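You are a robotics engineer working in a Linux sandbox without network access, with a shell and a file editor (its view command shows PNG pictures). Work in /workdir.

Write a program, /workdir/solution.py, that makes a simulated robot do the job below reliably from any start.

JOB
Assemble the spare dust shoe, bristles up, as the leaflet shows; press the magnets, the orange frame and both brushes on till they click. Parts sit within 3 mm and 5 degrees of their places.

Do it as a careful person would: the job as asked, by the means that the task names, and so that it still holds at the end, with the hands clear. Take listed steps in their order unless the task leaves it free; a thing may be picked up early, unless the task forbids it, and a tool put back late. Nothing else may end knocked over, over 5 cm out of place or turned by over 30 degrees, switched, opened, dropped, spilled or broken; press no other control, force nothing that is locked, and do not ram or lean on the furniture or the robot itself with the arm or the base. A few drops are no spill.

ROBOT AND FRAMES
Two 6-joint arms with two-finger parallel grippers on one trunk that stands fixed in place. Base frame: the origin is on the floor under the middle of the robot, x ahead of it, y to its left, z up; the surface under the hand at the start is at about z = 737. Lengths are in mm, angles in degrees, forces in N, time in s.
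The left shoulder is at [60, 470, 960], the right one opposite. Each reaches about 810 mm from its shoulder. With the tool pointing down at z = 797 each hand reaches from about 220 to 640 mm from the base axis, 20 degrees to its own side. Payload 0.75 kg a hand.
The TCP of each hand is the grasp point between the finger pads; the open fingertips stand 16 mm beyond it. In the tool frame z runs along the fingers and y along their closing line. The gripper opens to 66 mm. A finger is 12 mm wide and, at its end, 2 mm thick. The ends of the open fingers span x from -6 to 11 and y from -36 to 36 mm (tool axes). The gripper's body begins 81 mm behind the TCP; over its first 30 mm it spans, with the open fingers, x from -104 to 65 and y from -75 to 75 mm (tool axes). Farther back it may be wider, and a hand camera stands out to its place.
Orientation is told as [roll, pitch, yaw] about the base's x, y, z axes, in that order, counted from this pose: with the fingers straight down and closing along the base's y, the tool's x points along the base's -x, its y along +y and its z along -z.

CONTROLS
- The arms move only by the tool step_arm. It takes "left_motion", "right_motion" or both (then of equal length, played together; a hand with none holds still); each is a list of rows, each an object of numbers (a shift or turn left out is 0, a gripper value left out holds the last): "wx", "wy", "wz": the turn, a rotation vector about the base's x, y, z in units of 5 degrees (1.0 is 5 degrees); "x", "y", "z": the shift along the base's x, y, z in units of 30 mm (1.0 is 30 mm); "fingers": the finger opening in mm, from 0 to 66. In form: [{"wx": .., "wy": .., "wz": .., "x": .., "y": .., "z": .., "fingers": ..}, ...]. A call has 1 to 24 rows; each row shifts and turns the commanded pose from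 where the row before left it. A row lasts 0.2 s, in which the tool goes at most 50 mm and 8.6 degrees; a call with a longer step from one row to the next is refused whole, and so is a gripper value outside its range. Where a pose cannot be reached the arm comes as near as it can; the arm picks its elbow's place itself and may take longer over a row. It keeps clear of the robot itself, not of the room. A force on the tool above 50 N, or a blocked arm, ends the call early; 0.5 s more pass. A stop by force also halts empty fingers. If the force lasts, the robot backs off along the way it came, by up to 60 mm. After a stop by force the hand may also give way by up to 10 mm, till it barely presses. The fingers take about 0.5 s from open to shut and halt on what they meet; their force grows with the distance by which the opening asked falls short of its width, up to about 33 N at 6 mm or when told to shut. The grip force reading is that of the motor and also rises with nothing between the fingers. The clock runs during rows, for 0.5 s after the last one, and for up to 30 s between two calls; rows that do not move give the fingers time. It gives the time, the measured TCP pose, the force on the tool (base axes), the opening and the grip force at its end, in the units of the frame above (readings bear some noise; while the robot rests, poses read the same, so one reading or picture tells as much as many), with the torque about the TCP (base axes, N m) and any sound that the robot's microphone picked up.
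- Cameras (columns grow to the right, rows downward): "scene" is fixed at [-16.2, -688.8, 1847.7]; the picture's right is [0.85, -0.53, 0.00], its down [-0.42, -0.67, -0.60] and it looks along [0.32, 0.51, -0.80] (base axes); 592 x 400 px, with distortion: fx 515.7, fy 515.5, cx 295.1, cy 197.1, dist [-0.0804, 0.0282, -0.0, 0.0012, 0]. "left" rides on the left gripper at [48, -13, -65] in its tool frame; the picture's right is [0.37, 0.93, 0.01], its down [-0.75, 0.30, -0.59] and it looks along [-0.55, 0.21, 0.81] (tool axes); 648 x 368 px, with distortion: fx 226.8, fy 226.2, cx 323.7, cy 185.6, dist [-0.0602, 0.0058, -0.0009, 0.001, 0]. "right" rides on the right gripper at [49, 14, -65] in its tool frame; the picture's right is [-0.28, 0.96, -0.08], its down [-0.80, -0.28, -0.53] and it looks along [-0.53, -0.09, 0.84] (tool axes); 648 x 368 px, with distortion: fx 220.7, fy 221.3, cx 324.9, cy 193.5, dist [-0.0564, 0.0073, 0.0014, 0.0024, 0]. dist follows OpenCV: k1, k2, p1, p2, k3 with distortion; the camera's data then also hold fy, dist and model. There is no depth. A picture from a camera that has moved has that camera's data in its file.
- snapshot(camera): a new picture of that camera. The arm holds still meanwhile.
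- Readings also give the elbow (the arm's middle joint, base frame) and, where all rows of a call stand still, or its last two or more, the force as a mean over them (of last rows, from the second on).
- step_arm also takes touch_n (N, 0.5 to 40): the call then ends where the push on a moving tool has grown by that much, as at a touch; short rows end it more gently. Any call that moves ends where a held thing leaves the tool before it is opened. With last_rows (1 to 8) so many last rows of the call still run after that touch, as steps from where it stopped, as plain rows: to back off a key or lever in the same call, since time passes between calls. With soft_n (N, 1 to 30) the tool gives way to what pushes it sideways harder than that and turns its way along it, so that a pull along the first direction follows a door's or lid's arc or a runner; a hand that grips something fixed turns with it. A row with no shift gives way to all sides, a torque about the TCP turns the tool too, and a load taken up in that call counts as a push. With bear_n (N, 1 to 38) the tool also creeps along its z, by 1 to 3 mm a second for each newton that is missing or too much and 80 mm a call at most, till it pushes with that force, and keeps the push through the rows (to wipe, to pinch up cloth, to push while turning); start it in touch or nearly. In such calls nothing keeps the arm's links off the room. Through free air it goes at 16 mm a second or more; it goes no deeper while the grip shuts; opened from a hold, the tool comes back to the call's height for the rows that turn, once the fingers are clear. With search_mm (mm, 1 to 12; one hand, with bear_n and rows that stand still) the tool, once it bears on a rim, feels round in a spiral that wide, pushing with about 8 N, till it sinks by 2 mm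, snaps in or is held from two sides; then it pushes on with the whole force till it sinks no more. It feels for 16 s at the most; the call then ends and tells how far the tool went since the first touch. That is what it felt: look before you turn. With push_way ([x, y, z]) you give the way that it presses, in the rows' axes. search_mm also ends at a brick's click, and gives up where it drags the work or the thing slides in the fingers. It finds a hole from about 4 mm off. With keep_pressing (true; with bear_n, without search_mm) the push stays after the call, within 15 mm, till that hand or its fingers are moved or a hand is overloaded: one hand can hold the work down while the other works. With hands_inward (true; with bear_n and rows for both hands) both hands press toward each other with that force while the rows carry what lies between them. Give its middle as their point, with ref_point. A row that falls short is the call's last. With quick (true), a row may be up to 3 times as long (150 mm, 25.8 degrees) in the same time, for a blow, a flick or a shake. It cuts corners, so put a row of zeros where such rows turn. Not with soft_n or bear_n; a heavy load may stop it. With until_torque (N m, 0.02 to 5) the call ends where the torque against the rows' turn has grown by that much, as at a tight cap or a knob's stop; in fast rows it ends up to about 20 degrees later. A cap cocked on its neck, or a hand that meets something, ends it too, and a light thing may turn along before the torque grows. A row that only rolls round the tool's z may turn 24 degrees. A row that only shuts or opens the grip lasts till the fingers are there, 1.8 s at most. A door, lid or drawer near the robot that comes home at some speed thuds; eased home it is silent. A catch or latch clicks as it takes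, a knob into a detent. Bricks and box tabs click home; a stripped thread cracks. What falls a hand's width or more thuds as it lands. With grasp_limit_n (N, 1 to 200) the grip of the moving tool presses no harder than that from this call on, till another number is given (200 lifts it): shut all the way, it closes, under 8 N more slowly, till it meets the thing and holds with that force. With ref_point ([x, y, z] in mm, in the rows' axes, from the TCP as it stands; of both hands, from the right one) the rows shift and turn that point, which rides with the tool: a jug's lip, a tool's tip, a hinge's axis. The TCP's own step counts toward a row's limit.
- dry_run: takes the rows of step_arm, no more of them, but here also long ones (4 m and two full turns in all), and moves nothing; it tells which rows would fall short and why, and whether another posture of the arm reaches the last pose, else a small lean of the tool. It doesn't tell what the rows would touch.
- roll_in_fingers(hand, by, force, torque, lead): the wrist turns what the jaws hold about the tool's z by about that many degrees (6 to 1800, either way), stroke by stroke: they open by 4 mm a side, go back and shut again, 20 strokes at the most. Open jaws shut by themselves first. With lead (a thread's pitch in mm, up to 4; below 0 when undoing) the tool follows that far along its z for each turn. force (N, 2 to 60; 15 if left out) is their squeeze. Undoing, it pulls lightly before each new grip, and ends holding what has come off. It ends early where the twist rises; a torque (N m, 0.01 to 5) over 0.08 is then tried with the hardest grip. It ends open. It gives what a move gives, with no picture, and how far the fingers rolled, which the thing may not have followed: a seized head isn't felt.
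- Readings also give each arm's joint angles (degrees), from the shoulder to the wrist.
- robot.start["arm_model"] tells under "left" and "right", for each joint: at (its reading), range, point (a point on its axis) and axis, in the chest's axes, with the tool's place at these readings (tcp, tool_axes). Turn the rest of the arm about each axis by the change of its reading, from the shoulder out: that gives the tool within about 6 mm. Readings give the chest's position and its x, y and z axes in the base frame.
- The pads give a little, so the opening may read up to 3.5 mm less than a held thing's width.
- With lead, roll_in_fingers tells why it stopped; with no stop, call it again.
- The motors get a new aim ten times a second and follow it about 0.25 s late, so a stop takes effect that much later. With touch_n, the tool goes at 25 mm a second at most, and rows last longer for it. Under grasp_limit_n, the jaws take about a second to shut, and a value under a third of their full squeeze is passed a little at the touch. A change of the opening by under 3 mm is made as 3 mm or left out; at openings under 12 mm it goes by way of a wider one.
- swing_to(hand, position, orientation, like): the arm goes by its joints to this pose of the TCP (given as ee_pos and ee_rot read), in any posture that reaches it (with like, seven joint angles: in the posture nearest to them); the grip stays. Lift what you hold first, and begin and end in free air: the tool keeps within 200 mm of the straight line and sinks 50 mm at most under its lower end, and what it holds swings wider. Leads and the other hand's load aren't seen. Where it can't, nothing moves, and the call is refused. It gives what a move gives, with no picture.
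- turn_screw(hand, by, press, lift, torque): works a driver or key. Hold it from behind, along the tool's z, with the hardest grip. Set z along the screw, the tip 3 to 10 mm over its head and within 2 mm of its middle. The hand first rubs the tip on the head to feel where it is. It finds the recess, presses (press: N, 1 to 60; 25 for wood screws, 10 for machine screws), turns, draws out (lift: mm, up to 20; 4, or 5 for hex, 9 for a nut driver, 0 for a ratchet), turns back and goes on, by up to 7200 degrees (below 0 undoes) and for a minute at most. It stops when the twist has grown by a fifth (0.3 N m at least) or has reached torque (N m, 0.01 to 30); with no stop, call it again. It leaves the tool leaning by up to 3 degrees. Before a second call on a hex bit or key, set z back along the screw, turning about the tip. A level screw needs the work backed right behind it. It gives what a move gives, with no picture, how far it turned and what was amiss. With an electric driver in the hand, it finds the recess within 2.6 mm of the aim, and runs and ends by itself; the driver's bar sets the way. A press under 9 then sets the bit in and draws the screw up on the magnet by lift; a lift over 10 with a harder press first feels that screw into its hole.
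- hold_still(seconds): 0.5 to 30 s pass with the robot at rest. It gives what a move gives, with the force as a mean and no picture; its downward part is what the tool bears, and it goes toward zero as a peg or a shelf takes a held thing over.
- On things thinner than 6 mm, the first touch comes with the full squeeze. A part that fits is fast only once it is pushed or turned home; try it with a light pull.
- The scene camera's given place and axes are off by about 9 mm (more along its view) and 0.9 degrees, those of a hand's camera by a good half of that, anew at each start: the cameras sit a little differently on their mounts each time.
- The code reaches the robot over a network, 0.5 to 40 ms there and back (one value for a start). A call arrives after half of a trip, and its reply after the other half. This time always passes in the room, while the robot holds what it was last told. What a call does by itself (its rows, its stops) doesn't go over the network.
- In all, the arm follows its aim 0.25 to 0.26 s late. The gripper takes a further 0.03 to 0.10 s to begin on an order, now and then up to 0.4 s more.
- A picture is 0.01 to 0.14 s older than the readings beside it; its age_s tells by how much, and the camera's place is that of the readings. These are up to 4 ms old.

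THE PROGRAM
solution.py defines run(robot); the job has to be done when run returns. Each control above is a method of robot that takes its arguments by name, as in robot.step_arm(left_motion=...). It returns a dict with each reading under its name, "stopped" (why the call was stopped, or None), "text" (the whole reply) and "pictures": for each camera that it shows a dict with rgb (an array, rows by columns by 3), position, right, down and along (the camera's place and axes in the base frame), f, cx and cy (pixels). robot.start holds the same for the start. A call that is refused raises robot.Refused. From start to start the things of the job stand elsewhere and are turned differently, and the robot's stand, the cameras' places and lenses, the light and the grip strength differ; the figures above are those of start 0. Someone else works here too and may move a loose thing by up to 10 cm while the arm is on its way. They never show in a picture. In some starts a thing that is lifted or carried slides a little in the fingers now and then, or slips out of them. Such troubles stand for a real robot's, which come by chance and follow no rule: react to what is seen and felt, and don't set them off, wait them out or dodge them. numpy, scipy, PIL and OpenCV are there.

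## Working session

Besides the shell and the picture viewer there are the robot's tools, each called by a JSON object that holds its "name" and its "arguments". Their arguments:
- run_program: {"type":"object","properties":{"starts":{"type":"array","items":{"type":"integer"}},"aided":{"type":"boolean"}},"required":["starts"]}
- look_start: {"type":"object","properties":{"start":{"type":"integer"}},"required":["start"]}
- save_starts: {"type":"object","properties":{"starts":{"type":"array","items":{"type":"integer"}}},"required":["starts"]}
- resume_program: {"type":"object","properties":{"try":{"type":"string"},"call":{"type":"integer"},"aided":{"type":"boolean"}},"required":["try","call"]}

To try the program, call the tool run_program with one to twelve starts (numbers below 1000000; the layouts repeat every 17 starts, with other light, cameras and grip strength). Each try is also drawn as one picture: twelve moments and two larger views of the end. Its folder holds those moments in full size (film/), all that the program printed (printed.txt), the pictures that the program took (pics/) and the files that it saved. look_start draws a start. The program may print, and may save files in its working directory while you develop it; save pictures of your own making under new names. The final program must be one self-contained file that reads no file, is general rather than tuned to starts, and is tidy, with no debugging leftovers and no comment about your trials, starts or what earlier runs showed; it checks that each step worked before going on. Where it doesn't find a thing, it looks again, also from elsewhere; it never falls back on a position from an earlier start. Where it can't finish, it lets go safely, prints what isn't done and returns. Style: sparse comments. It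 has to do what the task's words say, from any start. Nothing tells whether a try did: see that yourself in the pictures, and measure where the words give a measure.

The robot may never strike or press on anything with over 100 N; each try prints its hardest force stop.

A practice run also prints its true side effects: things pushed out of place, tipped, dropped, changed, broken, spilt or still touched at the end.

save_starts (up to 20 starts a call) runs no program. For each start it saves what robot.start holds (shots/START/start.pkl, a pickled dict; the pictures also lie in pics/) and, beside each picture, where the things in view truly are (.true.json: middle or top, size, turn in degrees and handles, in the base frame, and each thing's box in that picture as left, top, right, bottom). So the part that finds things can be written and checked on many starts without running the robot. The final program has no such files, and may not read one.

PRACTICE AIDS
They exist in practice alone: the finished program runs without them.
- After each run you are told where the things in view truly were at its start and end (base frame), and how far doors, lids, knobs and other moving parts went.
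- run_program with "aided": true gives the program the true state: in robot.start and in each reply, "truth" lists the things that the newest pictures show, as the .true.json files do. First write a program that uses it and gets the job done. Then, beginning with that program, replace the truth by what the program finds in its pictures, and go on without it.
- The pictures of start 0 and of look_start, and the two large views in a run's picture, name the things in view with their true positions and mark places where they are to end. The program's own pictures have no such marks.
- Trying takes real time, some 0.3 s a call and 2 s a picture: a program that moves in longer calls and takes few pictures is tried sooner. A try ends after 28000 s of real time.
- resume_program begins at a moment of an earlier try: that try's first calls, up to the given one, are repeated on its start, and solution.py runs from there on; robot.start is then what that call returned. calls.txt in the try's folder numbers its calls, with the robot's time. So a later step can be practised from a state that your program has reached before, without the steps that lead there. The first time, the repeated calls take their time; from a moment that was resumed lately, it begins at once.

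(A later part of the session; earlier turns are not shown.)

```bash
        taken = self.fetch(magnet, grips, costs.min(1))
        if taken:
            k, index = taken
            arm = self.arms[k]
            arm.load = upright.at(arm.load.pose @ inv(turns[ahead[index]]))
            self.put(arm, spots[costs[k, :, index].argmin()])


''')
# ---- job
span('8_job.py','SEARCH = ','class Job','''OFFSETS = np.mgrid[-5.2:5.3:0.4, -3.6:3.7:0.4].reshape(2, -1).T
PRESS_FORCES = (8, 17, 24, 30, 35, 40)


def next_aim(pecks):
    """The offset, in the tool's level axes, that most likely meets the seat after these pecks (offset, height)."""
    def meets(offsets):
        return np.exp(-(norm(offsets) / 1.15) ** 4)

    belief = 1 / (1 + norm(OFFSETS / [1.8, 1.3]) ** 2) ** 2
    for offset, height in pecks:
        if height > max(height for _, height in pecks) - 2.5:
            belief = belief * (1 - 0.8 * meets(OFFSETS - offset))
    return OFFSETS[(meets(OFFSETS[:, None] - OFFSETS) @ belief).argmax()]


''')
span('8_job.py','    def __init__(self, robot):','    def awkwardness','''    def clicked(self, part):
        """Whether a click was heard for this part and for each one fitted before it."""
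        due = sum(other.shape.clicks for other in self.bench.shoe[1:] if other is not part) + 1
        return sum(arm.clicks for arm in self.arms) >= due

    def seek(self, part):
        """Finds a lost part. On the body the small ones hardly show, so there the fingers feel for it."""
        bench = self.bench
        if part not in bench.shoe and part.last is not None:
            seat = bench.body.pose @ part.seat
            if norm((part.last - seat)[:2, 3]) < 14 and bench.askew(part.at(part.last)):
                part.shape = Magnet() if part.is_magnet else part.shape
                return bench.place(part, seat)
        if not self.find(part, self.look_over(), 8):
            if part.is_magnet and part.last is not None:
                self.make_room(part.at(bench.levelled(part, part.last)))
            raise Failed(f'the {part.name} is not to be found')

    def lay_ready(self, part):
        """Sees to it that a part is found and lies flat on the table."""
        if part.pose is None:
            self.seek(part)
        if self.bench.askew(part) and not self.set_aside(part):
            self.make_room(part)
            raise Failed(f'the {part.name} lies askew')

''')
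sub('8_job.py',"for part in bench.loose())\n            costs.append","for part in bench.others(bench.body))\n            costs.append")
sub('8_job.py','''        burdens = {part: 1.5 if part is bench.frame else 0.9 for part in bench.loose()}
''','''        for part in [body, *bench.loose()]:
            self.lay_ready(part)
        burdens = {part: 1.5 if part is bench.frame else 0.9 for part in bench.loose()}
''')
span('8_job.py','    def ways_to_fit(','    def press(','''    def blindness(self, arm, part, grip):
        """How badly the camera would see a part held like this over its seat, and the shoe beneath."""
        bench, view = self.bench, View(arm, self.robot.start['pictures'][arm.side])
        held = part.at(raised(bench.body.pose @ part.seat, CARRY))
        view.joints, view.opening, view.load = arm.solve(held.pose @ grip), part.shape.band, [held]
        view.locate()
        return (vagueness(view, held, spread(2, 0.7, 1, 3))
                + 1.5 * vagueness(view, bench.anchor, spread(2, 0.1, 0.1, 2), bench.others(bench.anchor)))

    def ways_to_fit(self, part):
        """The grips for fitting a part, its equivalent seats, and the costs by arm, seat and grip."""
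        bench, shape = self.bench, Magnet() if part.is_magnet else part.shape
        grips = Grips(bench, Part(part.name, shape, part.scale), shape.fitting_grips)
        seats = part.seat @ turn('z', np.arange(1 if shape.symmetry == 1 else 8) * 45 * DEG)
        costs = self.costs(grips, bench.body.pose @ seats, [part, *bench.shoe]) + 3 * grips.lean + grips.strain
        if shape.symmetry == 1:
            for k, seat, index in zip(*np.nonzero(np.isfinite(costs))):
                costs[k, seat, index] += 0.7 * self.blindness(self.arms[k], part, grips.poses[index])
        return grips, seats, costs

    def insert(self, arm, part, seat):
        """Feels the held part into its seat, pushes it down and lets go."""
        bench, shape = self.bench, part.shape
        away = -4 * getattr(shape, 'opens', 0) * bench.body.pose[:3, 0] * (bench.brushes[0] in bench.shoe)
        entry, pecks, felt = shape.entry * part.scale, [], 0.0

        def goal(height):
            return raised(bench.body.pose @ seat @ inv(arm.load.pose), entry + felt + height)

        self.go(arm, shift(*2 * away) @ goal(CARRY + 6))
        self.watch(arm, bench.body)
        for count in range(20):
            if count % 4 == 0:
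                arm.line(shift(*1.5 * away) @ goal(16))
                self.watch(arm, bench.body, 3)
                point = apply(arm.load.pose, [SOCKETS[0, 0] * part.scale * (shape.symmetry == 1), 0, 0])
                axes = turn('z', yaw_of(goal(0)))[:2, :2]
                trim = arm.settle(goal(4), point, away=away)
            target = shift(*axes @ next_aim(pecks), 0) @ goal(0)
            arm.approach(twisted(target, trim, point), PECK, away)
            trim += 0.4 * np.clip(gap(arm.pose, target, point), -1.5, 1.5) * [1, 1, 0, 0, 0, 1]
            if -3 < gap(target, arm.pose, point)[2] < -1.2:
                arm.line(raised(arm.pose, -3), pace=2, free=False)
            reached = gap(goal(0), arm.pose, point)
            if reached[2] < -3 or self.clicked(part):
                break
            pecks.append((reached[:2] @ axes, reached[2] + felt))
            felt = max(felt, reached[2] + felt - 0.3)
        else:
            arm.line(shift(*away) @ goal(CARRY))
            raise Failed(f'the {part.name} does not go in')
        arm.line(raised(arm.pose, gap(arm.pose, goal(-entry - 1), point)[2]), pace=3, free=False)
        arm.bear(8)
        arm.bear(0)
        bench.join(part)
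        self.release(arm, arm.load_width)

''')
sub('8_job.py',"if self.clicks() == self.clicks_before:","if not self.clicked(part):")
span('8_job.py','    def fit(self, part):',None,'''    def mount(self, part):
        """Gets a part into its seat, after whatever standing up, regripping or clearing that takes."""
        for _ in range(8):
            grips, seats, costs = self.ways_to_fit(part)
            if not np.isfinite(costs.min()):
                self.make_room(self.bench.body)
            elif isinstance(part.shape, LyingMagnet):
                self.stand(part, grips, costs.min(1))
            elif taken := self.fetch(part, grips, costs.min(1)):
                k, index = taken
                planned = seats[costs[k, :, index].argmin()] @ grips.poses[index] @ self.arms[k].load.pose
                return self.insert(self.arms[k], part, seats[np.abs(wrap(yaw_of(seats) - yaw_of(planned))).argmin()])
        raise Failed(f'no way to take the {part.name}')

    def fit(self, part):
        bench = self.bench
        if bench.anchor.pose is None:
            self.seek(bench.anchor)
        if part not in bench.shoe:
            if len(bench.shoe) <= 2:
                self.place_body()
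            self.lay_ready(part)
            self.mount(part)
        for spots in part.shape.presses:
            if part.shape.clicks and self.clicked(part):
                return
            height = self.press(part, spots)
            if self.clicked(part) if part.shape.clicks else -2 < height < 3.2:
                return
        bench.shoe.remove(part)
        bench.place(part, None)
        raise Failed(f'the {part.name} is not home')

    def withdraw(self):
        """Lifts the working hand and sets down what it holds."""
        arm, self.wary = self.working, False
        if arm is None:
            return
        if arm.load:
            with suppress(Failed):
                self.feel_load(arm)
        if arm.load and not self.clicked(None):
            arm.line(raised(arm.pose, 20))
            self.set_down(arm)
        else:
            self.release(arm, arm.opening, np.clip(self.bench.level + 100 - apply(arm.pose, TIP)[2], 1, HOVER))

    def persist(self, part):
        """Fits a part, taking stock and trying again after each mishap."""
        trouble, self.wary = None, True
        for _ in range(10):
            try:
                if trouble:
                    self.withdraw()
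                    if part not in self.bench.shoe and self.clicked(part):
                        self.bench.join(part)
                    self.wary = self.take_stock() or not isinstance(trouble, Changed)
                return self.fit(part)
            except Failed as failure:
                trouble = failure
                print(f'Trying again: {trouble}.')
        self.withdraw()
        raise trouble

    def finish(self):
        """Lets go of anything still held, once it rests on something, and takes both hands clear."""
        for arm in sorted(self.arms, key=lambda arm: arm is not self.working):
            try:
                if arm.load:
                    points = apply(arm.pose @ arm.load.pose, arm.load.volume(4))
                    arm.line(raised(arm.pose, -headroom(self.bench.skyline(), points)), pace=4, free=False)
                    self.release(arm, arm.opening)
                self.park(arm)
            except (Failed, self.robot.Refused) as trouble:
                print(f'The {arm.side} hand is not clear: {trouble}.')


def run(robot):
    job, done = Job(robot), []
    try:
        job.lay_out()
        bench = job.bench
        for part in [*bench.magnets, *bench.inserts, bench.frame, *bench.brushes]:
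            job.persist(part)
            done.append(part)
        print('The dust shoe is assembled.')
    except (Failed, robot.Refused) as trouble:
        missing = ', '.join(part.name for part in job.bench.parts[1:] if part not in done)
        print(f'Stopped: {trouble}. Not fitted: {missing}.')
    job.finish()
''')
sub('7_handling.py','''    def release(self, arm, width):
        arm.load = None
        arm.fingers(width + 12)
        arm.line(raised(arm.pose, HOVER))''','''    def release(self, arm, width, height=HOVER):
        arm.load = None
        arm.fingers(width + 12)
        arm.line(raised(arm.pose, height))''')
sub('1_math.py','from copy import copy','from contextlib import suppress\nfrom copy import copy')
sub('7_handling.py','''        arm, load = view.arm, view.load[0]
        self.feel_load(arm)''','''        arm, load = view.arm, view.load[0]
        self.feel_load(arm)''')
# ---- dbg
D='/workdir/dev/dbg.py'
sub(D,"m.share, m.count))","m.share, getattr(m, 'count', 0)))")
sub(D,'''def _(old, self, arm, part, place):
    _p('PUT', part.name, part.at(place).place[:2].round(), '%.0f' % (yaw_of(place) / DEG)); return old(self, arm, part, place)''','''def _(old, self, arm, place):
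    _p('PUT', arm.load.name, arm.load.at(place).place[:2].round(), '%.0f' % (yaw_of(place) / DEG)); _PHASE[:] = ['put', 0]; return old(self, arm, place)''')
sub(D,"_p('INSERT', part.name, 'call', self.robot.n); return","_p('INSERT', part.name, 'call', self.robot.n); _PHASE[:] = ['insert', 0]; return")
span(D,"    n = len(_OUT); r = old(self, part, T, *a); sh","@_wrap(Hands, 'blind","""    r = old(self, part, T, *a)
    _p('CONFIRM #%d' % (len(_LOG) - 1), part.name, part.at(T).place[:2].round(), r, type(part.shape).__name__, *([part.place.round(1), 'dz %.1f tilt %.1f' % (part.pose[2, 3] - self.bench.level, tilt_of(part.pose) / DEG)] if r else [])); return r
""")
span(D,"@_wrap(Job, 'persist')","class _Counted","""@_wrap(Job, 'persist')
def _(old, self, part):
    _checkpoint(self, part.name); return old(self, part)
@_wrap(Hands, 'take_stock')
def _(old, self, *a):
    _checkpoint(self, 'recover'); return old(self, *a)
# test drops: (part name start, phase, index of the move in that phase, share of its rows)
_DROPS, _PHASE = [], ['', 0]
@_wrap(Arm, 'play')
def _(old, self, aims, fingers=None, rest=1):
    if self.load and _PHASE[0]:
        for d in _DROPS[:1]:
            if self.load.name.startswith(d[0]) and _PHASE == list(d[1:3]):
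                _DROPS.pop(0); self.robot.drop = True; _p('!! TEST DROP', d)
                return old(self, aims[:max(1, int(len(aims) * d[3]))], rest=0)
        _PHASE[1] += 1
    if not self.load: _PHASE[0] = ''
    return old(self, aims, fingers, rest=rest)
""")
sub(D,"""            s.n += 1; r = f(**kw)
""","""            s.n += 1
            if s.__dict__.get('drop') and k == 'step_arm' and len(next(iter(kw.values()))) < 24:
                s.drop = False; rows = next(iter(kw.values())); side = next(iter(kw))[:-7]; rows[max(0, len(rows) - 2)]['fingers'] = min(66, s.last[side + '_opening'] + 8)
                r = dict(f(**kw)); r['stopped'] = 'test'; r['text'] += '\\nthe held thing left the tool'; return r
            r = f(**kw)
            if k != 'snapshot': s.last = r
            if k == 'snapshot' and 'truth' in r: _TRUE[len(_LOG)] = r['truth']
""")
sub(D,"_LOG, _MOVES, _OUT = [], [], []","_LOG, _MOVES, _OUT, _TRUE = [], [], [], {}")
sub(D,"call=self.robot.n))\n    return v","call=self.robot.n, truth=_TRUE.get(len(_LOG))))\n    return v")
sub(D,"if name == 'body' else ''","if name == 'first magnet' else ''")
span(D,"        if _RECOVER:","    except Failed as t","""        if _RECOVER: job.take_stock()
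        for part in todo[:_COUNT]: job.persist(part)
""")
P
cat > x.py <<'P'
from lib import *
import os,time
ims=[]
for d in sorted(glob.glob('/workdir/runs/02[01]_start*')):
    run=os.path.basename(d); vs=replay(run); n=22+('start3' in run)*3+('start11' in run); b=bench_of(run,vs[n]); t=time.time(); b.chart(vs[:n]); t=time.time()-t
    m=np.dstack([np.clip(b.skyline()-b.level,0,255)**.6*9,b.bare*90,0*b.bare]).astype(np.uint8)[::-1,::-1]; ims.append(np.ascontiguousarray(m)); cv2.putText(ims[-1],run,(4,234),0,.5,(255,255,0),1)
    out=[]
    for v in vs[n:125]:
        c=bench_of(run,v); c.bare,c.fixed=b.bare,b.fixed; r=c.surprise(v) if v.eye[2]<960 else None
        if r: out.append((v.index,r[:14]))
    print(run,'%.1fs'%t,out)
    b.magnets[0].pose=b.magnets[1].pose=None
    print('   ',[(round(m,2),T[:2,3].round()) for m,T in b.guesses(vs[:14],b.magnets[0])][:4])
mont(ims,5)
P
rm -f /tmp/a.png; python3 x.py
```

```text
020_start10 3.8s []
    [(np.float64(0.71), array([ 340., -228.])), (np.float64(0.66), array([389., -97.])), (np.float32(0.0), array([444., 471.])), (np.float32(0.0), array([264., 405.]))]
020_start12 3.2s [(92, 'something stan')]
    [(np.float64(0.67), array([477., 200.])), (np.float32(0.0), array([594., 489.])), (np.float32(0.0), array([342., 462.])), (np.float32(0.0), array([ 537., -102.]))]
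020_start2 3.1s [(30, 'something stan'), (82, 'something stan')]
    [(np.float64(0.64), array([ 423., -208.])), (np.float32(0.0), array([666., 414.])), (np.float32(0.0), array([393., 447.])), (np.float32(0.0), array([414., 453.]))]
021_start0 3.4s [(113, 'something stan')]
    [(np.float64(0.62), array([ 681., -233.])), (np.float64(0.6), array([ 516., -187.])), (np.float32(0.0), array([576., 417.])), (np.float32(0.0), array([ 777., -294.]))]
021_start1 3.3s [(74, 'something stan')]
    [(np.float64(0.7), array([394., -58.])), (np.float64(0.69), array([440., -77.])), (np.float32(0.0), array([801., 372.])), (np.float32(0.0), array([801., 393.]))]
021_start11 3.4s []
    [(np.float64(0.65), array([421., -45.])), (np.float64(0.64), array([ 439., -111.])), (np.float32(0.0), array([657., 501.])), (np.float32(0.0), array([411., 513.]))]
021_start3 3.9s [(43, 'something stan'), (59, 'something stan')]
    [(np.float64(0.65), array([353.,  -5.])), (np.float32(0.0), array([ 837., -195.])), (np.float32(0.0), array([ 837., -174.])), (np.float32(0.0), array([ 837., -153.]))]
021_start4 3.4s [(22, 'the body has m'), (25, 'the narrow bru'), (27, 'something stan')]
    [(np.float64(0.72), array([369., -79.])), (np.float64(0.69), array([370., -15.])), (np.float32(0.0), array([258., 543.])), (np.float32(0.0), array([492., 624.]))]
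021_start5 3.1s [(74, 'something stan')]
    [(np.float64(0.61), array([ 351., -132.])), (np.float32(0.0), array([672., 507.])), (np.float32(0.0), array([423., 540.])), (np.float32(0.0), array([441., 549.]))]
021_start6 3.2s [(34, 'something stan'), (121, 'something stan')]
    [(np.float32(0.0), array([708., 507.])), (np.float32(0.0), array([729., 501.])), (np.float32(0.0), array([504., 504.])), (np.float32(0.0), array([837., 486.]))]
```

View /tmp/a.png

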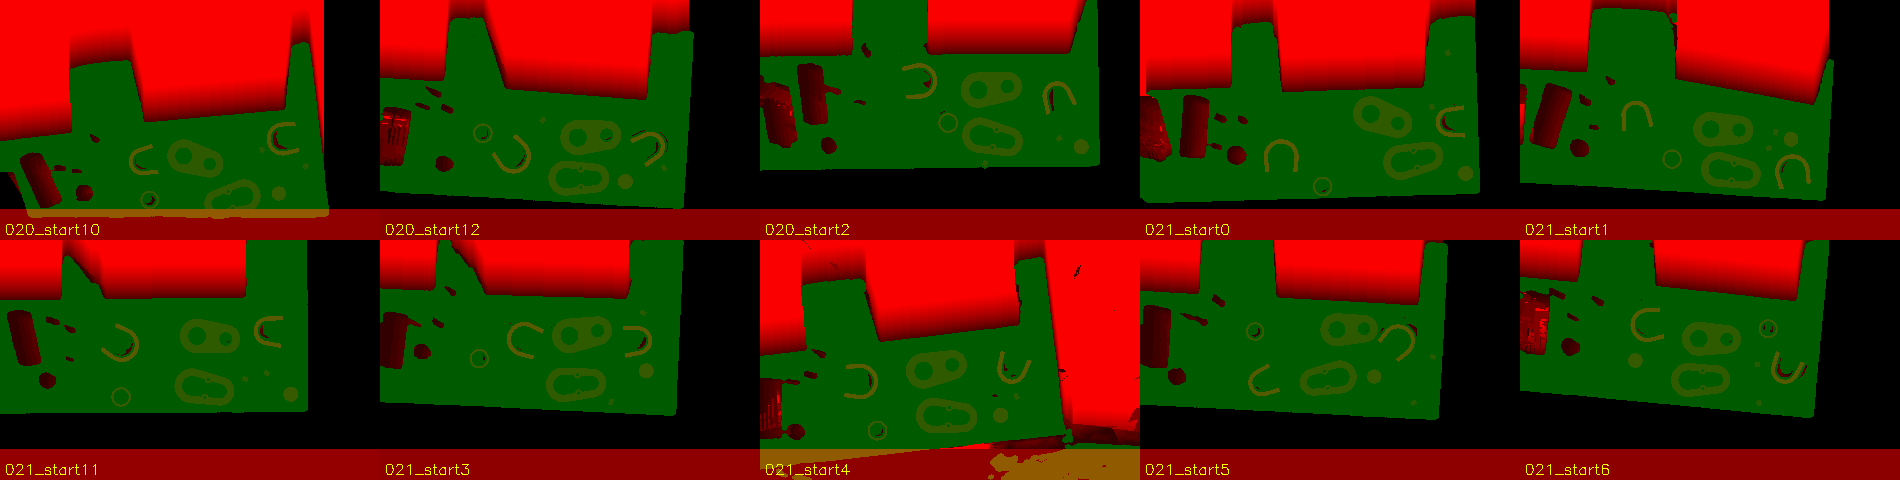

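```bash
cd /workdir && ls src dev && wc -l src/* && cat dev/x.py && cat dev/build.sh
```

```text
dev:
all_truth.pkl
base0.py
bias.py
blobs.py
brief.sh
build.sh
cal1.py
cal_0.pkl
cal_10.pkl
cal_12.pkl
cal_13.pkl
cal_14.pkl
cal_15.pkl
cal_16.pkl
cal_2.pkl
cal_3.pkl
cal_5.pkl
cal_6.pkl
cal_7.pkl
dbg.py
ed.py
fitbody.py
fitfing.py
fitframe.py
fitkin.py
geo0.py
kin0.py
lib.py
mdata.pkl
mdata.py
mont.py
plotresp.py
pm.py
resid.py
see.py
show.py
state.sh
t1.py
t2.py
t3.py
t4.py
t5.py
t6.py
t7.py
t8.py
x.py
x_1.py
x_1r.py
x_2r.py
x_3r.py
x_survey.py
y.py

src:
1_math.py
2_arm.py
3_shapes.py
4_vision.py
5_bench.py
6_hands.py
7_handling.py
8_job.py
  102 src/1_math.py
  192 src/2_arm.py
  316 src/3_shapes.py
  347 src/4_vision.py
  258 src/5_bench.py
  206 src/6_hands.py
  187 src/7_handling.py
  269 src/8_job.py
 1877 total
from lib import *
import os,time
ims=[]
for d in sorted(glob.glob('/workdir/runs/02[01]_start*')):
    run=os.path.basename(d); vs=replay(run); n=22+('start3' in run)*3+('start11' in run); b=bench_of(run,vs[n]); t=time.time(); b.chart(vs[:n]); t=time.time()-t
    m=np.dstack([np.clip(b.skyline()-b.level,0,255)**.6*9,b.bare*90,0*b.bare]).astype(np.uint8)[::-1,::-1]; ims.append(np.ascontiguousarray(m)); cv2.putText(ims[-1],run,(4,234),0,.5,(255,255,0),1)
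    out=[]
    for v in vs[n:125]:
        c=bench_of(run,v); c.bare,c.fixed=b.bare,b.fixed; r=c.surprise(v) if v.eye[2]<960 else None
        if r: out.append((v.index,r[:14]))
    print(run,'%.1fs'%t,out)
    b.magnets[0].pose=b.magnets[1].pose=None
    print('   ',[(round(m,2),T[:2,3].round()) for m,T in b.guesses(vs[:14],b.magnets[0])][:4])
mont(ims,5)
#!/bin/bash
# build.sh [extra files appended after the library]
cd /workdir; cat src/[0-9]_*.py "$@" > solution.py; python3 -c "import ast;ast.parse(open('solution.py').read())"
```

```bash
cd /workdir && cat src/1_*.py src/2_*.py
```

```text
"""Assembles the spare dust shoe: magnets, collar and grille, frame, brushes.

Lengths are in mm, angles in radians, poses are 4 x 4 matrices.
"""
import itertools
from contextlib import suppress
from copy import copy
from functools import cached_property

import cv2
import numpy as np
from scipy.ndimage import gaussian_filter1d, maximum_filter1d
from scipy.optimize import least_squares
from scipy.spatial.transform import Rotation

DEG = np.pi / 180
UP = np.array([0.0, 0.0, 1.0])
ORIGIN = np.zeros(3)
RANDOM = np.random.default_rng(0)


class Failed(Exception):
    """A step did not work; it may be tried again."""


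# ---------------------------------------------------------------- poses

def rot(vector):
    return cv2.Rodrigues(np.array(vector, float))[0]


def rotvec(matrix):
    return Rotation.from_matrix(matrix).as_rotvec()


def pose(rotation, position):
    T = np.eye(4)
    T[:3, :3], T[:3, 3] = rotation, position
    return T


def shift(x, y, z):
    x, y, z = np.broadcast_arrays(x, y, z)
    T = np.tile(np.eye(4), x.shape + (1, 1))
    T[..., 0, 3], T[..., 1, 3], T[..., 2, 3] = x, y, z
    return T


def turn(axis, angle):
    i, j = {'x': (1, 2), 'y': (2, 0), 'z': (0, 1)}[axis]
    T = np.tile(np.eye(4), np.shape(angle) + (1, 1))
    T[..., i, i] = T[..., j, j] = np.cos(angle)
    T[..., j, i] = np.sin(angle)
    T[..., i, j] = -T[..., j, i]
    return T


def flat(x, y, z, yaw):
    return shift(x, y, z) @ turn('z', yaw)


def raised(T, height):
    return shift(0, 0, height) @ T


def yaw_of(T):
    return np.arctan2(T[..., 1, 0], T[..., 0, 0])


def tilt_of(T):
    return np.arccos(np.clip(np.abs(T[..., 2, 2]), 0, 1))


def wrap(angle, period=2 * np.pi):
    return (angle + period / 2) % period - period / 2


def apply(T, points):
    points = np.asarray(points, float)
    if points.ndim == 1:
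        return T[..., :3, :3] @ points + T[..., :3, 3]
    return points @ np.swapaxes(T[..., :3, :3], -1, -2) + T[..., None, :3, 3]


def twisted(T, twist, point):
    """T shifted and turned (base axes) about a point given in its own frame."""
    R = rot(twist[3:]) @ T[:3, :3]
    return pose(R, apply(T, point) + twist[:3] - R @ point)


def gap(A, B, point=ORIGIN):
    """The twist about a point of their own frame that takes A to B."""
    return np.r_[apply(B, point) - apply(A, point), rotvec(B[:3, :3] @ A[:3, :3].T)]


def norm(v):
    return np.linalg.norm(v, axis=-1)


inv = np.linalg.inv


# ---------------------------------------------------------------- arms

DOWN = turn('y', np.pi)
TIP = np.array([3.5, 0.0, 16.0])
WIDE_OPEN = 66.0
UPPER_ARM, FOREARM, HAND = np.array([59.55, 0.0, 300.0]), 300.0, 199.74
JOINT_LOW = np.array([-170, -60, 36, -100, 14, -170]) * DEG
JOINT_HIGH = np.array([170, 65, 155, 100, 121, 170]) * DEG
DEAD_BAND = np.array([0.27, 0.80, 0.52, 0.12, 0.14, 0.30]) * DEG
JITTER = np.array([0.08, 0.13, 0.15, 0.10, 0.16, 0.20]) * DEG
SAG = np.array([0.0, -1.5, -0.35, 0.0, 0.0, 0.0]) * DEG
RUN_UP = np.array([0.3, 0.0, 0.4, 0.25, 0.0, 0.7]) * DEG
STIFFNESS = np.array([110.0, 240.0, 230.0, 40.0, 100.0, 25.0]) * 1000


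def forward(shoulder, q):
    """Tool pose, joint axes and points on them."""
    R1 = rot([0, 0, q[0]])
    R2 = R1 @ rot([0, q[1], 0])
    R3 = R2 @ rot([0, q[2], 0])
    R4 = R3 @ rot([0, 0, q[3]])
    R6 = R4 @ rot([0, q[4], 0]) @ rot([0, 0, q[5]])
    elbow = shoulder + R2 @ UPPER_ARM
    wrist = elbow + FOREARM * R3[:, 2]
    axes = np.array([UP, R1[:, 1], R1[:, 1], R3[:, 2], R4[:, 1], R6[:, 2]])
    return pose(R6, wrist + HAND * R6[:, 2]), axes, np.array([shoulder, shoulder, elbow, wrist, wrist, wrist])


def backward(shoulder, T):
    """Joint angles for one tool pose or many; out of reach, the elbow comes out straight."""
    wrist = T[..., :3, 3] - HAND * T[..., :3, 2] - shoulder
    upper, crook = norm(UPPER_ARM), np.arctan2(UPPER_ARM[0], UPPER_ARM[2])
    bend = np.arccos(np.clip((norm(wrist) ** 2 - upper ** 2 - FOREARM ** 2) / (2 * upper * FOREARM), -1, 1))
    waist = np.arctan2(wrist[..., 1], wrist[..., 0])
    lean = (np.arctan2(norm(wrist[..., :2]), wrist[..., 2]) - crook
            - np.arctan2(FOREARM * np.sin(bend), upper + FOREARM * np.cos(bend)))
    M = turn('y', -(lean + bend + crook)) @ turn('z', -waist) @ T
    return np.stack([waist, lean, bend + crook, np.arctan2(M[..., 1, 2], M[..., 0, 2]),
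                     np.arccos(np.clip(M[..., 2, 2], -1, 1)), np.arctan2(M[..., 2, 1], -M[..., 2, 0])], -1)


def in_range(q, margin=0.0):
    return ((q > JOINT_LOW + margin) & (q < JOINT_HIGH - margin)).all(-1)


def camera_pose(picture):
    U, _, V = np.linalg.svd(np.array([picture['right'], picture['down'], picture['along']], float).T)
    return pose(U @ V, picture['position'])


class Arm:
    """One arm, steered joint by joint so that sag and friction can be allowed for."""

    def __init__(self, robot, side):
        self.robot, self.side = robot, side
        start = robot.start
        self.told_shoulder = np.round(start['chest position']) + start['arm_model'][side]['point'][1]
        self.shoulder = self.told_shoulder
        self.signs = np.array([-1, 1, 1, -1, 1, -1] if side == 'left' else [1] * 6)
        self.offsets = np.zeros(6)
        self.clicks = 0
        self.load, self.load_width, self.slipped = None, 0.0, False
        self.table_tone = 0.0
        self.read(start)
        self.mount = inv(self.pose) @ camera_pose(start['pictures'][side])
        self.aim = backward(self.shoulder, pose(DOWN[:3, :3], self.pose[:3, 3] + 12 * UP))
        self.lead = np.c_[SAG, DEAD_BAND]
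        self.doubt = np.array([np.diag([0.5 * DEG, 0.15 * band + 0.02 * DEG]) ** 2 for band in DEAD_BAND])
        self.heading = np.zeros(6)

    def read(self, reply):
        def value(name):
            return np.array(reply[f'{self.side}_{name}'], float)

        q = value('joint angles')[[0, 1, 3, 4, 5, 6]] * self.signs * DEG
        told = pose(Rotation.from_euler('xyz', value('ee_rot') * DEG).as_matrix() @ DOWN[:3, :3], value('ee_pos'))
        T, axes, points = forward(self.told_shoulder, q)
        weight = 1 / np.repeat([0.12, 0.06 * DEG], 3)
        J = np.c_[np.cross(axes, T[:3, 3] - points), axes].T * weight[:, None]
        self.joints = q + np.linalg.solve(J.T @ J + np.eye(6) / (0.03 * DEG) ** 2, J.T @ (gap(T, told) * weight))
        self.opening = float(value('opening'))
        self.force, self.torque = value('contact_force'), value('ft_torque') * 1000
        self.listen(reply)

    def listen(self, reply):
        self.slipped |= 'left the tool' in reply['text']
        self.clicks += sum(line.count('snap') + line.count('click')
                           for line in reply['text'].splitlines() if line.startswith('heard'))

    @property
    def pose(self):
        return forward(self.shoulder, self.joints + self.offsets)[0]

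    def solve(self, T):
        return backward(self.shoulder, T) - self.offsets

    def jacobian(self, point):
        T, axes, points = forward(self.shoulder, self.joints + self.offsets)
        return np.c_[np.cross(axes, apply(T, point) - points), axes].T

    def play(self, aims, fingers=None, rest=1):
        """Sends joint aims as rows."""
        rows, last = [], forward(self.shoulder, self.aim)[0]
        for aim in aims:
            T = forward(self.shoulder, aim)[0]
            step = gap(last, T)
            count = int(max(norm(step[:3]) / 48, norm(step[3:]) / (8.3 * DEG))) + 1
            step = step / count / np.repeat([30, 5 * DEG], 3)
            rows += [dict(zip(('x', 'y', 'z', 'wx', 'wy', 'wz'), map(float, step))) for _ in range(count)]
            last, self.aim = T, aim
        rows += [{'x': 0.0} for _ in range(rest)]
        if fingers is not None:
            rows[0]['fingers'] = float(np.clip(fingers, 0, WIDE_OPEN))
        for first in range(0, len(rows), 24):
            reply = self.robot.step_arm(**{f'{self.side}_motion': rows[first:first + 24]})
            self.read(reply)
            if reply['stopped']:
                self.aim = self.aim_for(self.joints, 0)
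                self.doubt[:, 0, 0] += DEG ** 2
                raise Failed(f'the {self.side} hand ' + ('lost its hold' if self.slipped else 'was stopped'))

    def aim_for(self, q, heading):
        """The aim that brings the joints to rest at q when they come from the given side."""
        return q + (self.lead[:, 0] + heading * self.lead[:, 1]) * self.weight_on(q)

    @staticmethod
    def weight_on(q):
        reach = 306 * np.sin(q[1] + 0.196) + FOREARM * np.sin(q[1] + q[2])
        return np.array([1, 0.2 + 0.8 * reach / 540, 1, 1, 1, 1])

    def follow(self, path, free=True, fingers=None):
        """Runs through joint positions; in free air it learns how far each joint trails its aim."""
        aims, before, last = [], self.joints, self.joints.copy()
        moved, turning = np.zeros(6, bool), before
        for q in path:
            moving = np.abs(q - last) > 0.03 * DEG
            turning = np.where(moving & (np.sign(q - last) != self.heading), last, turning)
            self.heading[moving], last[moving] = np.sign(q - last)[moving], q[moving]
            moved |= moving
            aims.append(np.where(moved, self.aim_for(last, self.heading), self.aim))
        self.play(aims, fingers)
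        self.doubt += np.diag([1, 0.01]) * (0.02 * DEG + 0.006 * np.abs(self.joints - before)[:5].max()) ** 2
        error = (self.aim - self.aim_for(self.joints, self.heading)) / self.weight_on(self.joints)
        slid = (self.joints - turning) * self.heading > 0.2 * DEG
        for j in np.nonzero(free & moved & (slid | (error * self.heading > 0)))[0]:
            way = np.array([1, self.heading[j]])
            gain = self.doubt[j] @ way / (way @ self.doubt[j] @ way + JITTER[j] ** 2)
            self.lead[j] += gain * np.clip(error[j], -DEG, DEG)
            self.doubt[j] -= np.outer(gain, way @ self.doubt[j])

    def line(self, goal, pace=12.0, free=True, fingers=None):
        """Moves the fingertips straight to a pose, pace mm a row."""
        start, twist = self.pose, gap(self.pose, goal, TIP)
        count = int(max(norm(twist[:3]) / pace, norm(twist[3:]) / (0.4 * pace * DEG))) + 1
        path = self.solve(np.array([twisted(start, twist * (k + 1) / count, TIP) for k in range(count)]))
        if not in_range(path, -8 * DEG).all():
            raise Failed(f'the {self.side} arm does not reach')
        lead = self.lead.copy()
        self.follow(path, free, fingers)
        if free and twist[2] < 0 and gap(goal, self.pose, TIP)[2] > 8:
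            self.lead = lead
            raise Failed(f'the {self.side} hand met something')

    def approach(self, goal, depth=0.0, away=ORIGIN):
        """Comes down to a pose, every joint sliding in from the same side each time, and goes on by depth."""
        path = self.solve(raised(goal, np.r_[6, 10, 10, 6, 3, np.linspace(0, -depth, 3 if depth else 1)]))
        run = self.solve(shift(*away) @ raised(goal, 10)) - path[4]
        run = np.where(run < -0.02 * DEG, np.minimum(run, -RUN_UP), np.maximum(run, RUN_UP))
        path[1:4] = path[4] + np.outer([1, 1, 0.45], run)
        self.follow(path, free=False)

    def settle(self, goal, point=TIP, within=0.8, tries=4, away=ORIGIN):
        """Approaches until a point of the tool is in place; returns the twist to add to such a goal."""
        trim = np.zeros(6)
        for attempt in range(tries):
            self.approach(twisted(goal, trim, point), away=away)
            error = gap(self.pose, goal, point)
            trim += np.clip(error, -3, 3) / (1.2 + 0.6 * attempt)
            if norm(error[:2]) < within and abs(error[2]) < 1.1:
                break
        return trim

    def bear(self, force, point=TIP):
        """Pushes straight down with this force from where the tool stands."""
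        torque = self.jacobian(point)[2] * -force
        heading = np.clip(torque / 1500, -1, 1)
        aim = self.aim_for(self.joints, heading) + torque / STIFFNESS
        self.heading = np.where(np.abs(heading) > 0.5, np.sign(heading), self.heading)
        self.play([(self.aim + aim) / 2, aim], rest=2)

    def fingers(self, opening):
        self.play([], opening, rest=3)
```

```bash
cd /workdir && cat src/3_*.py
```

```text
# ---------------------------------------------------------------- shapes
# Drawing sizes; the kit's scale is measured. Body, frame and brushes share one frame of
# reference: its origin lies under the spindle bore and x points to the hose bore.

WIDE_END, NARROW_END, SPAN = 52.0, 43.0, 88.0
FLANK = np.arccos((WIDE_END - NARROW_END) / SPAN)
SOCKETS = np.array([[46.0, 28.0], [46.0, -28.0]])


def circle(x, y, radius, count, outward=1):
    angle = (np.arange(count) + 0.5) * 2 * np.pi / count
    normals = np.c_[np.cos(angle), np.sin(angle)]
    return normals * radius + [x, y], normals * outward


def oval(inset, outward=1, density=1):
    along = np.linspace(0, 1, 24 * density)[1:-1]
    wide, narrow = np.linspace(FLANK, 2 * np.pi - FLANK, 42 * density), np.linspace(-FLANK, FLANK, 34 * density)
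    angle = np.r_[wide, 0 * along - FLANK, narrow, 0 * along + FLANK]
    share = np.r_[0 * wide, along, 0 * narrow + 1, along[::-1]]
    normals = np.c_[np.cos(angle), np.sin(angle)]
    radius = WIDE_END + (NARROW_END - WIDE_END) * share - inset
    return normals * radius[:, None] + np.c_[SPAN * share, 0 * share], normals * outward


def oval_distance(x, y):
    y = np.abs(y)
    along = x * np.sin(FLANK) - y * np.cos(FLANK)
    return np.where(along < 0, np.hypot(x, y) - WIDE_END,
                    np.where(along > SPAN * np.sin(FLANK), np.hypot(x - SPAN, y) - NARROW_END,
                             y * np.sin(FLANK) + x * np.cos(FLANK) - WIDE_END))


def socket_distance(x, y):
    return np.hypot(x - SOCKETS[0, 0], np.abs(y) - SOCKETS[0, 1])


def between(value, low, high):
    return np.maximum(low - value, value - high)


def joined(*pieces):
    return tuple(np.concatenate(column) for column in zip(*pieces))


def chosen(piece, keep):
    return tuple(column[keep] for column in piece)


def rim(curve, z):
    """A level edge: its points, tangents and outward directions."""
    points, normals = curve
    zero = np.zeros(len(points))
    return np.c_[points, zero + z], np.c_[-normals[:, 1], normals[:, 0], zero], np.c_[normals, zero]


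def facing(curve, eye):
    """How squarely the wall under each point faces the eye, from -1 to 1."""
    sight = eye - np.c_[curve[0], np.zeros(len(curve[0]))]
    return (sight[:, :2] * curve[1]).sum(1) / norm(sight)


def silhouette(curve, eye, low, high):
    return rim(curve, np.where(facing(curve, eye) > 0, low, high))


def upright_edge(point, outward, heights):
    ones = np.ones((len(heights), 1))
    return np.c_[ones * point, heights], ones * UP, ones * np.r_[outward, 0]


def wall_grips(x, radius, angles, z, width):
    """Grips across a round wall: x, y, the fingertips' height, the closing direction and the width."""
    return [(x + radius * np.cos(a), radius * np.sin(a), z, a, width) for a in np.array(angles) * DEG]


def flank_grips(places, inset, z, width):
    return [(x, side * (WIDE_END - inset - x * np.cos(FLANK)) / np.sin(FLANK), z, side * FLANK, width)
            for x in places for side in (1, -1)]


def whiteness(rgb):
    return rgb[..., :2].min(-1)


def orangeness(rgb):
    return 0.7 * (rgb[..., 0] - rgb[..., 2])


def darkness(rgb):
    return -rgb.max(-1)


def greyness(rgb):
    return 300 * (rgb[..., 0] - rgb[..., 2]) / (rgb[..., 0] + rgb[..., 2] + 40).clip(1)


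class Body:
    height = 16.0
    middle = np.array([39.5, 0.0, 16.0])
    tone, colour, shows_at, symmetry = staticmethod(whiteness), 'white', [16], 1
    curve = joined(oval(0), circle(0, 0, 29, 40, -1), circle(SPAN, 0, 22, 32, -1),
                   *(circle(x, y, 6.4, 12, -1) for x, y in SOCKETS))
    grips = ([(48.5, 0, 5.5, 0, 40)] + wall_grips(0, 40.5, range(75, 300, 15), 5.5, 23)
             + wall_grips(SPAN, 31.5, range(-90, 105, 15), 5.5, 23))

    def distance(self, x, y, z):
        bores = np.maximum(29 - np.hypot(x, y), 22 - np.hypot(x - SPAN, y))
        return np.maximum(np.maximum(oval_distance(x, y), bores), between(z, 0, self.height))

    def outline(self, eye):
        return rim(self.curve, self.height)


class Frame:
    height, top, band = 10.0, 17.0, 20.0
    middle = np.array([39.5, 0.0, 4.0])
    tone, colour, shows_at, symmetry = staticmethod(orangeness), 'orange', [5], 1
    grips = (flank_grips([46.5], 14.6, 1.5, 29) + wall_grips(SPAN, 33, range(-90, 105, 30), 1.5, 20)
             + wall_grips(0, 42, range(90, 285, 30), 1.5, 20))
    fitting_grips, entry, clicks, give = grips[:2], 9.0, True, 0.0
    presses = [[(x, 0, 10, np.pi / 2, 72)] for x in (44, 38, 50)]

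    def __init__(self):
        inner = oval(self.band, -1)
        eyes = joined(*(circle(x, y, 9.7, 16) for x, y in SOCKETS))
        self.curve = joined(oval(0), chosen(inner, socket_distance(*inner[0].T) > 12),
                            chosen(eyes, oval_distance(*eyes[0].T) < -self.band - 2),
                            *(circle(x, y, 6.4, 10, -1) for x, y in SOCKETS))

    def distance(self, x, y, z):
        eye = socket_distance(x, y)
        plan = np.maximum(np.minimum(between(oval_distance(x, y), -self.band, 0), eye - 9.7), 6.4 - eye)
        return np.maximum(plan, between(z, 0, self.height))

    def outline(self, eye):
        side = facing(self.curve, eye)
        broad = side * self.height / norm(eye - self.middle) > 0.02
        return joined(rim(chosen(self.curve, (side < 0.03) | broad), self.height), rim(chosen(self.curve, broad), 0))


class Brush:
    height, band, strip = 45.0, 10.0, 8.0
    tone, colour, shows_at, symmetry = staticmethod(darkness), 'dark', [3, 34], 1
    entry, clicks, give = 7.0, True, 24.0

    def __init__(self, end, opens):
        self.end, self.opens = end, opens
        self.middle = np.array([end - 45.0 * opens, 0.0, 4.0])
        walls = joined(oval(0, 1, 2), oval(self.band, -1, 2))
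        outer = (WIDE_END - end * np.cos(FLANK)) / np.sin(FLANK)
        across = outer - self.band * np.array([0.25, 0.5, 0.75])
        ends = np.c_[np.full(6, end), np.r_[across, -across]], np.tile([opens, 0.0], (6, 1))
        self.curve = joined(chosen(walls, (end - walls[0][:, 0]) * opens > 1.5), ends)
        self.corners = [(np.array([end, side * y]), np.array([0.0, side * out]))
                        for side in (1, -1) for y, out in ((outer, 1), (outer - self.band, -1))]
        x, radius, apex = (0, WIDE_END, 180) if opens > 0 else (SPAN, NARROW_END, 0)
        self.grips = (wall_grips(x, radius - self.band / 2, np.arange(-90, 91, 15) + apex, 1.5, self.band)
                      + flank_grips([end - 25 * opens], self.band / 2, 1.5, self.band))
        self.fitting_grips = self.grips[2:11]
        # The open fingers wedge between the two walls, near the brush's centre of mass.
        self.presses = [[(x, 0, self.height, np.pi / 2, opening)] for x, opening in
                        (((-7, 68), (-14, 62), (0, 70)) if opens > 0 else ((82, 54), (62, 58), (92, 50)))]

    def distance(self, x, y, z):
        thinner = np.where(z > self.strip, 1.0, 0.0)
        plan = np.maximum(between(oval_distance(x, y), -self.band, 0), (x - self.end) * self.opens) + thinner
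        return np.maximum(plan, between(z, 0, self.height))

    def outline(self, eye):
        edges = [rim(chosen(self.curve, facing(self.curve, eye) > 0), 0)]
        for corner, side in self.corners:
            sight = eye[:2] - corner
            if sight[0] * self.opens * (sight @ side) < 0:
                edges.append(upright_edge(corner, side + [self.opens, 0], np.linspace(1.5, self.strip - 1, 4)))
        return joined(*edges)


class Collar:
    height, radius, bore = 22.0, 28.5, 25.0
    middle = np.array([0.0, 0.0, 11.0])
    tone, colour, shows_at, symmetry = staticmethod(darkness), 'dark', [3, 16], np.inf
    curve = joined(circle(0, 0, radius, 40), circle(0, 0, bore, 32, -1))
    grips = wall_grips(0, 0, range(0, 180, 15), 13.5, 57)
    fitting_grips, entry, clicks, give = grips, 12.0, False, 0.0
    presses = [[(x, y, z, a + np.pi / 2, 0) for x, y, z, a, _ in wall_grips(0, 26.7, range(0, 360, 30), 22, 0)]]

    def distance(self, x, y, z):
        return np.maximum(between(np.hypot(x, y), self.bore, self.radius), between(z, 0, self.height))

    def outline(self, eye):
        glossy = (facing(self.curve, eye) > 0) & (norm(self.curve[0]) > self.bore + 1)
        return silhouette(chosen(self.curve, ~glossy), eye, 0, self.height)


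class Grille:
    height, radius, deck, knob = 21.0, 21.5, 6.0, 6.0
    middle = np.array([0.0, 0.0, 6.0])
    tone, colour, shows_at, symmetry = staticmethod(greyness), 'metal', [7], np.inf
    curve = circle(0, 0, radius, 40)
    grips = wall_grips(0, 0, range(0, 180, 15), 10, 12)
    fitting_grips, entry, clicks, give = grips, 6.0, False, 0.0
    presses = [wall_grips(0, 0, range(0, 180, 30), height, 0)]

    def distance(self, x, y, z):
        r = np.hypot(x, y)
        return np.minimum(np.maximum(r - self.radius, between(z, 0, self.deck)),
                          np.maximum(r - self.knob, between(z, 0, self.height)))

    def outline(self, eye):
        return rim(self.curve, self.deck)


class Magnet:
    """Upright. Its side mirrors the table, so only the top shows."""
    height, radius, bevel = 15.0, 6.0, 1.0
    middle = np.array([0.0, 0.0, 15.0])
    colour, shows_at, symmetry = 'metal', [12], np.inf
    curve = circle(0, 0, radius - bevel / 2, 24)
    grips = wall_grips(0, 0, range(0, 180, 15), 7.5, 12)
    fitting_grips, entry, clicks, give = grips, 6.0, True, 0.0
    presses = [wall_grips(0, 0, range(0, 180, 30), height, 0)] * 3

    def distance(self, x, y, z):
        return np.maximum(np.hypot(x, y) - self.radius, between(z, 0, self.height))

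    def outline(self, eye):
        return rim(self.curve, self.height)


class LyingMagnet:
    """Along x. Only the band that mirrors the room above shows against the table."""
    height, radius, half = 12.0, 6.0, 7.5
    middle = np.array([0.0, 0.0, 6.0])
    colour, shows_at, symmetry = 'metal', [12], 2
    grips = [(0, 0, 1.5, np.pi / 2, 12), (0, 0, 1.5, 0, 15)]

    def distance(self, x, y, z):
        return np.maximum(np.hypot(y, z - self.radius) - self.radius, np.abs(x) - self.half)

    def outline(self, eye):
        middle, end = np.arctan2(eye[1], eye[2] - self.radius) / 2, self.half - 0.6
        run = np.linspace(-0.8, 0.8, 7)
        x = np.r_[run, run, np.ones(5), -np.ones(5)] * end
        angle = middle + np.r_[np.ones(7), -np.ones(7), run[1:-1], run[1:-1]] * 47 * DEG
        around = np.c_[0 * x, np.cos(angle), -np.sin(angle)]
        along, sides = np.tile([1.0, 0, 0], (24, 1)), (np.arange(24) < 14)[:, None]
        return (np.c_[x, self.radius * np.sin(angle), self.radius * (1 + np.cos(angle))],
                np.where(sides, along, around),
                np.where(sides, around * np.sign(angle - middle)[:, None], along * np.sign(x)[:, None]))


class Fingers:
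    """The two fingers in the tool frame."""
    middle = TIP
    tone = staticmethod(lambda rgb: -60 * np.log(rgb.max(-1).clip(0) + 40))

    def __init__(self, opening):
        self.half = opening / 2

    def section(self, back):
        """The x and y spans of one finger at a distance behind its tip."""
        return (-1.34 - 0.357 * back, 8.39 + 0.203 * back,
                self.half + 0.098 * back, self.half + 2.09 + 0.4305 * back)

    def distance(self, x, y, z):
        back = TIP[2] - z
        x0, x1, y0, y1 = self.section(back)
        knuckle = np.clip(back - 48, 0, 14) * 0.8
        return np.maximum(np.maximum(between(x, x0, x1 + knuckle), between(np.abs(y), y0, y1)), between(back, 0, 80))

    def outline(self, eye):
        edges = []
        for side in (1, -1):
            for i, j, length, outward in ((1, 3, 36, 1), (0, 2, 55, -1)):
                back = np.linspace(1.5, length, 16)
                spans = self.section(back)
                points = np.c_[spans[i], side * spans[j], TIP[2] - back]
                edges.append((points, np.gradient(points, axis=0), np.tile([outward, side * outward, 0], (16, 1))))
            tip = np.c_[np.linspace(1, 6, 4), np.full(4, side * self.half), np.full(4, TIP[2])]
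            edges.append((tip, np.tile([1.0, 0, 0], (4, 1)), np.tile([0, -side, 0.2], (4, 1))))
        return joined(*edges)


class Part:
    """A shape with a size, a pose (None while unknown or held), a last known pose and a seat on the body."""

    def __init__(self, name, shape, scale=1.0, T=None, seat=ORIGIN):
        self.name, self.shape, self.scale, self.pose, self.last = name, shape, scale, T, T
        self.seat = shift(*np.multiply(seat, scale))

    @property
    def middle(self):
        return self.shape.middle * self.scale

    @property
    def place(self):
        return apply(self.pose, self.middle)

    @property
    def is_magnet(self):
        return isinstance(self.shape, (Magnet, LyingMagnet))

    def at(self, T):
        return Part(self.name, self.shape, self.scale, T)

    def volume(self, step):
        """Points that fill the part, in its own frame."""
        points = np.mgrid[-54:135:step, -54:55:step, 0:47:step].reshape(3, -1)
        return points.T[self.shape.distance(*points) < step / 2] * self.scale

    def distance(self, points):
        local = (points - self.pose[:3, 3]) @ self.pose[:3, :3] / self.scale
        return self.shape.distance(local[..., 0], local[..., 1], local[..., 2]) * self.scale
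```

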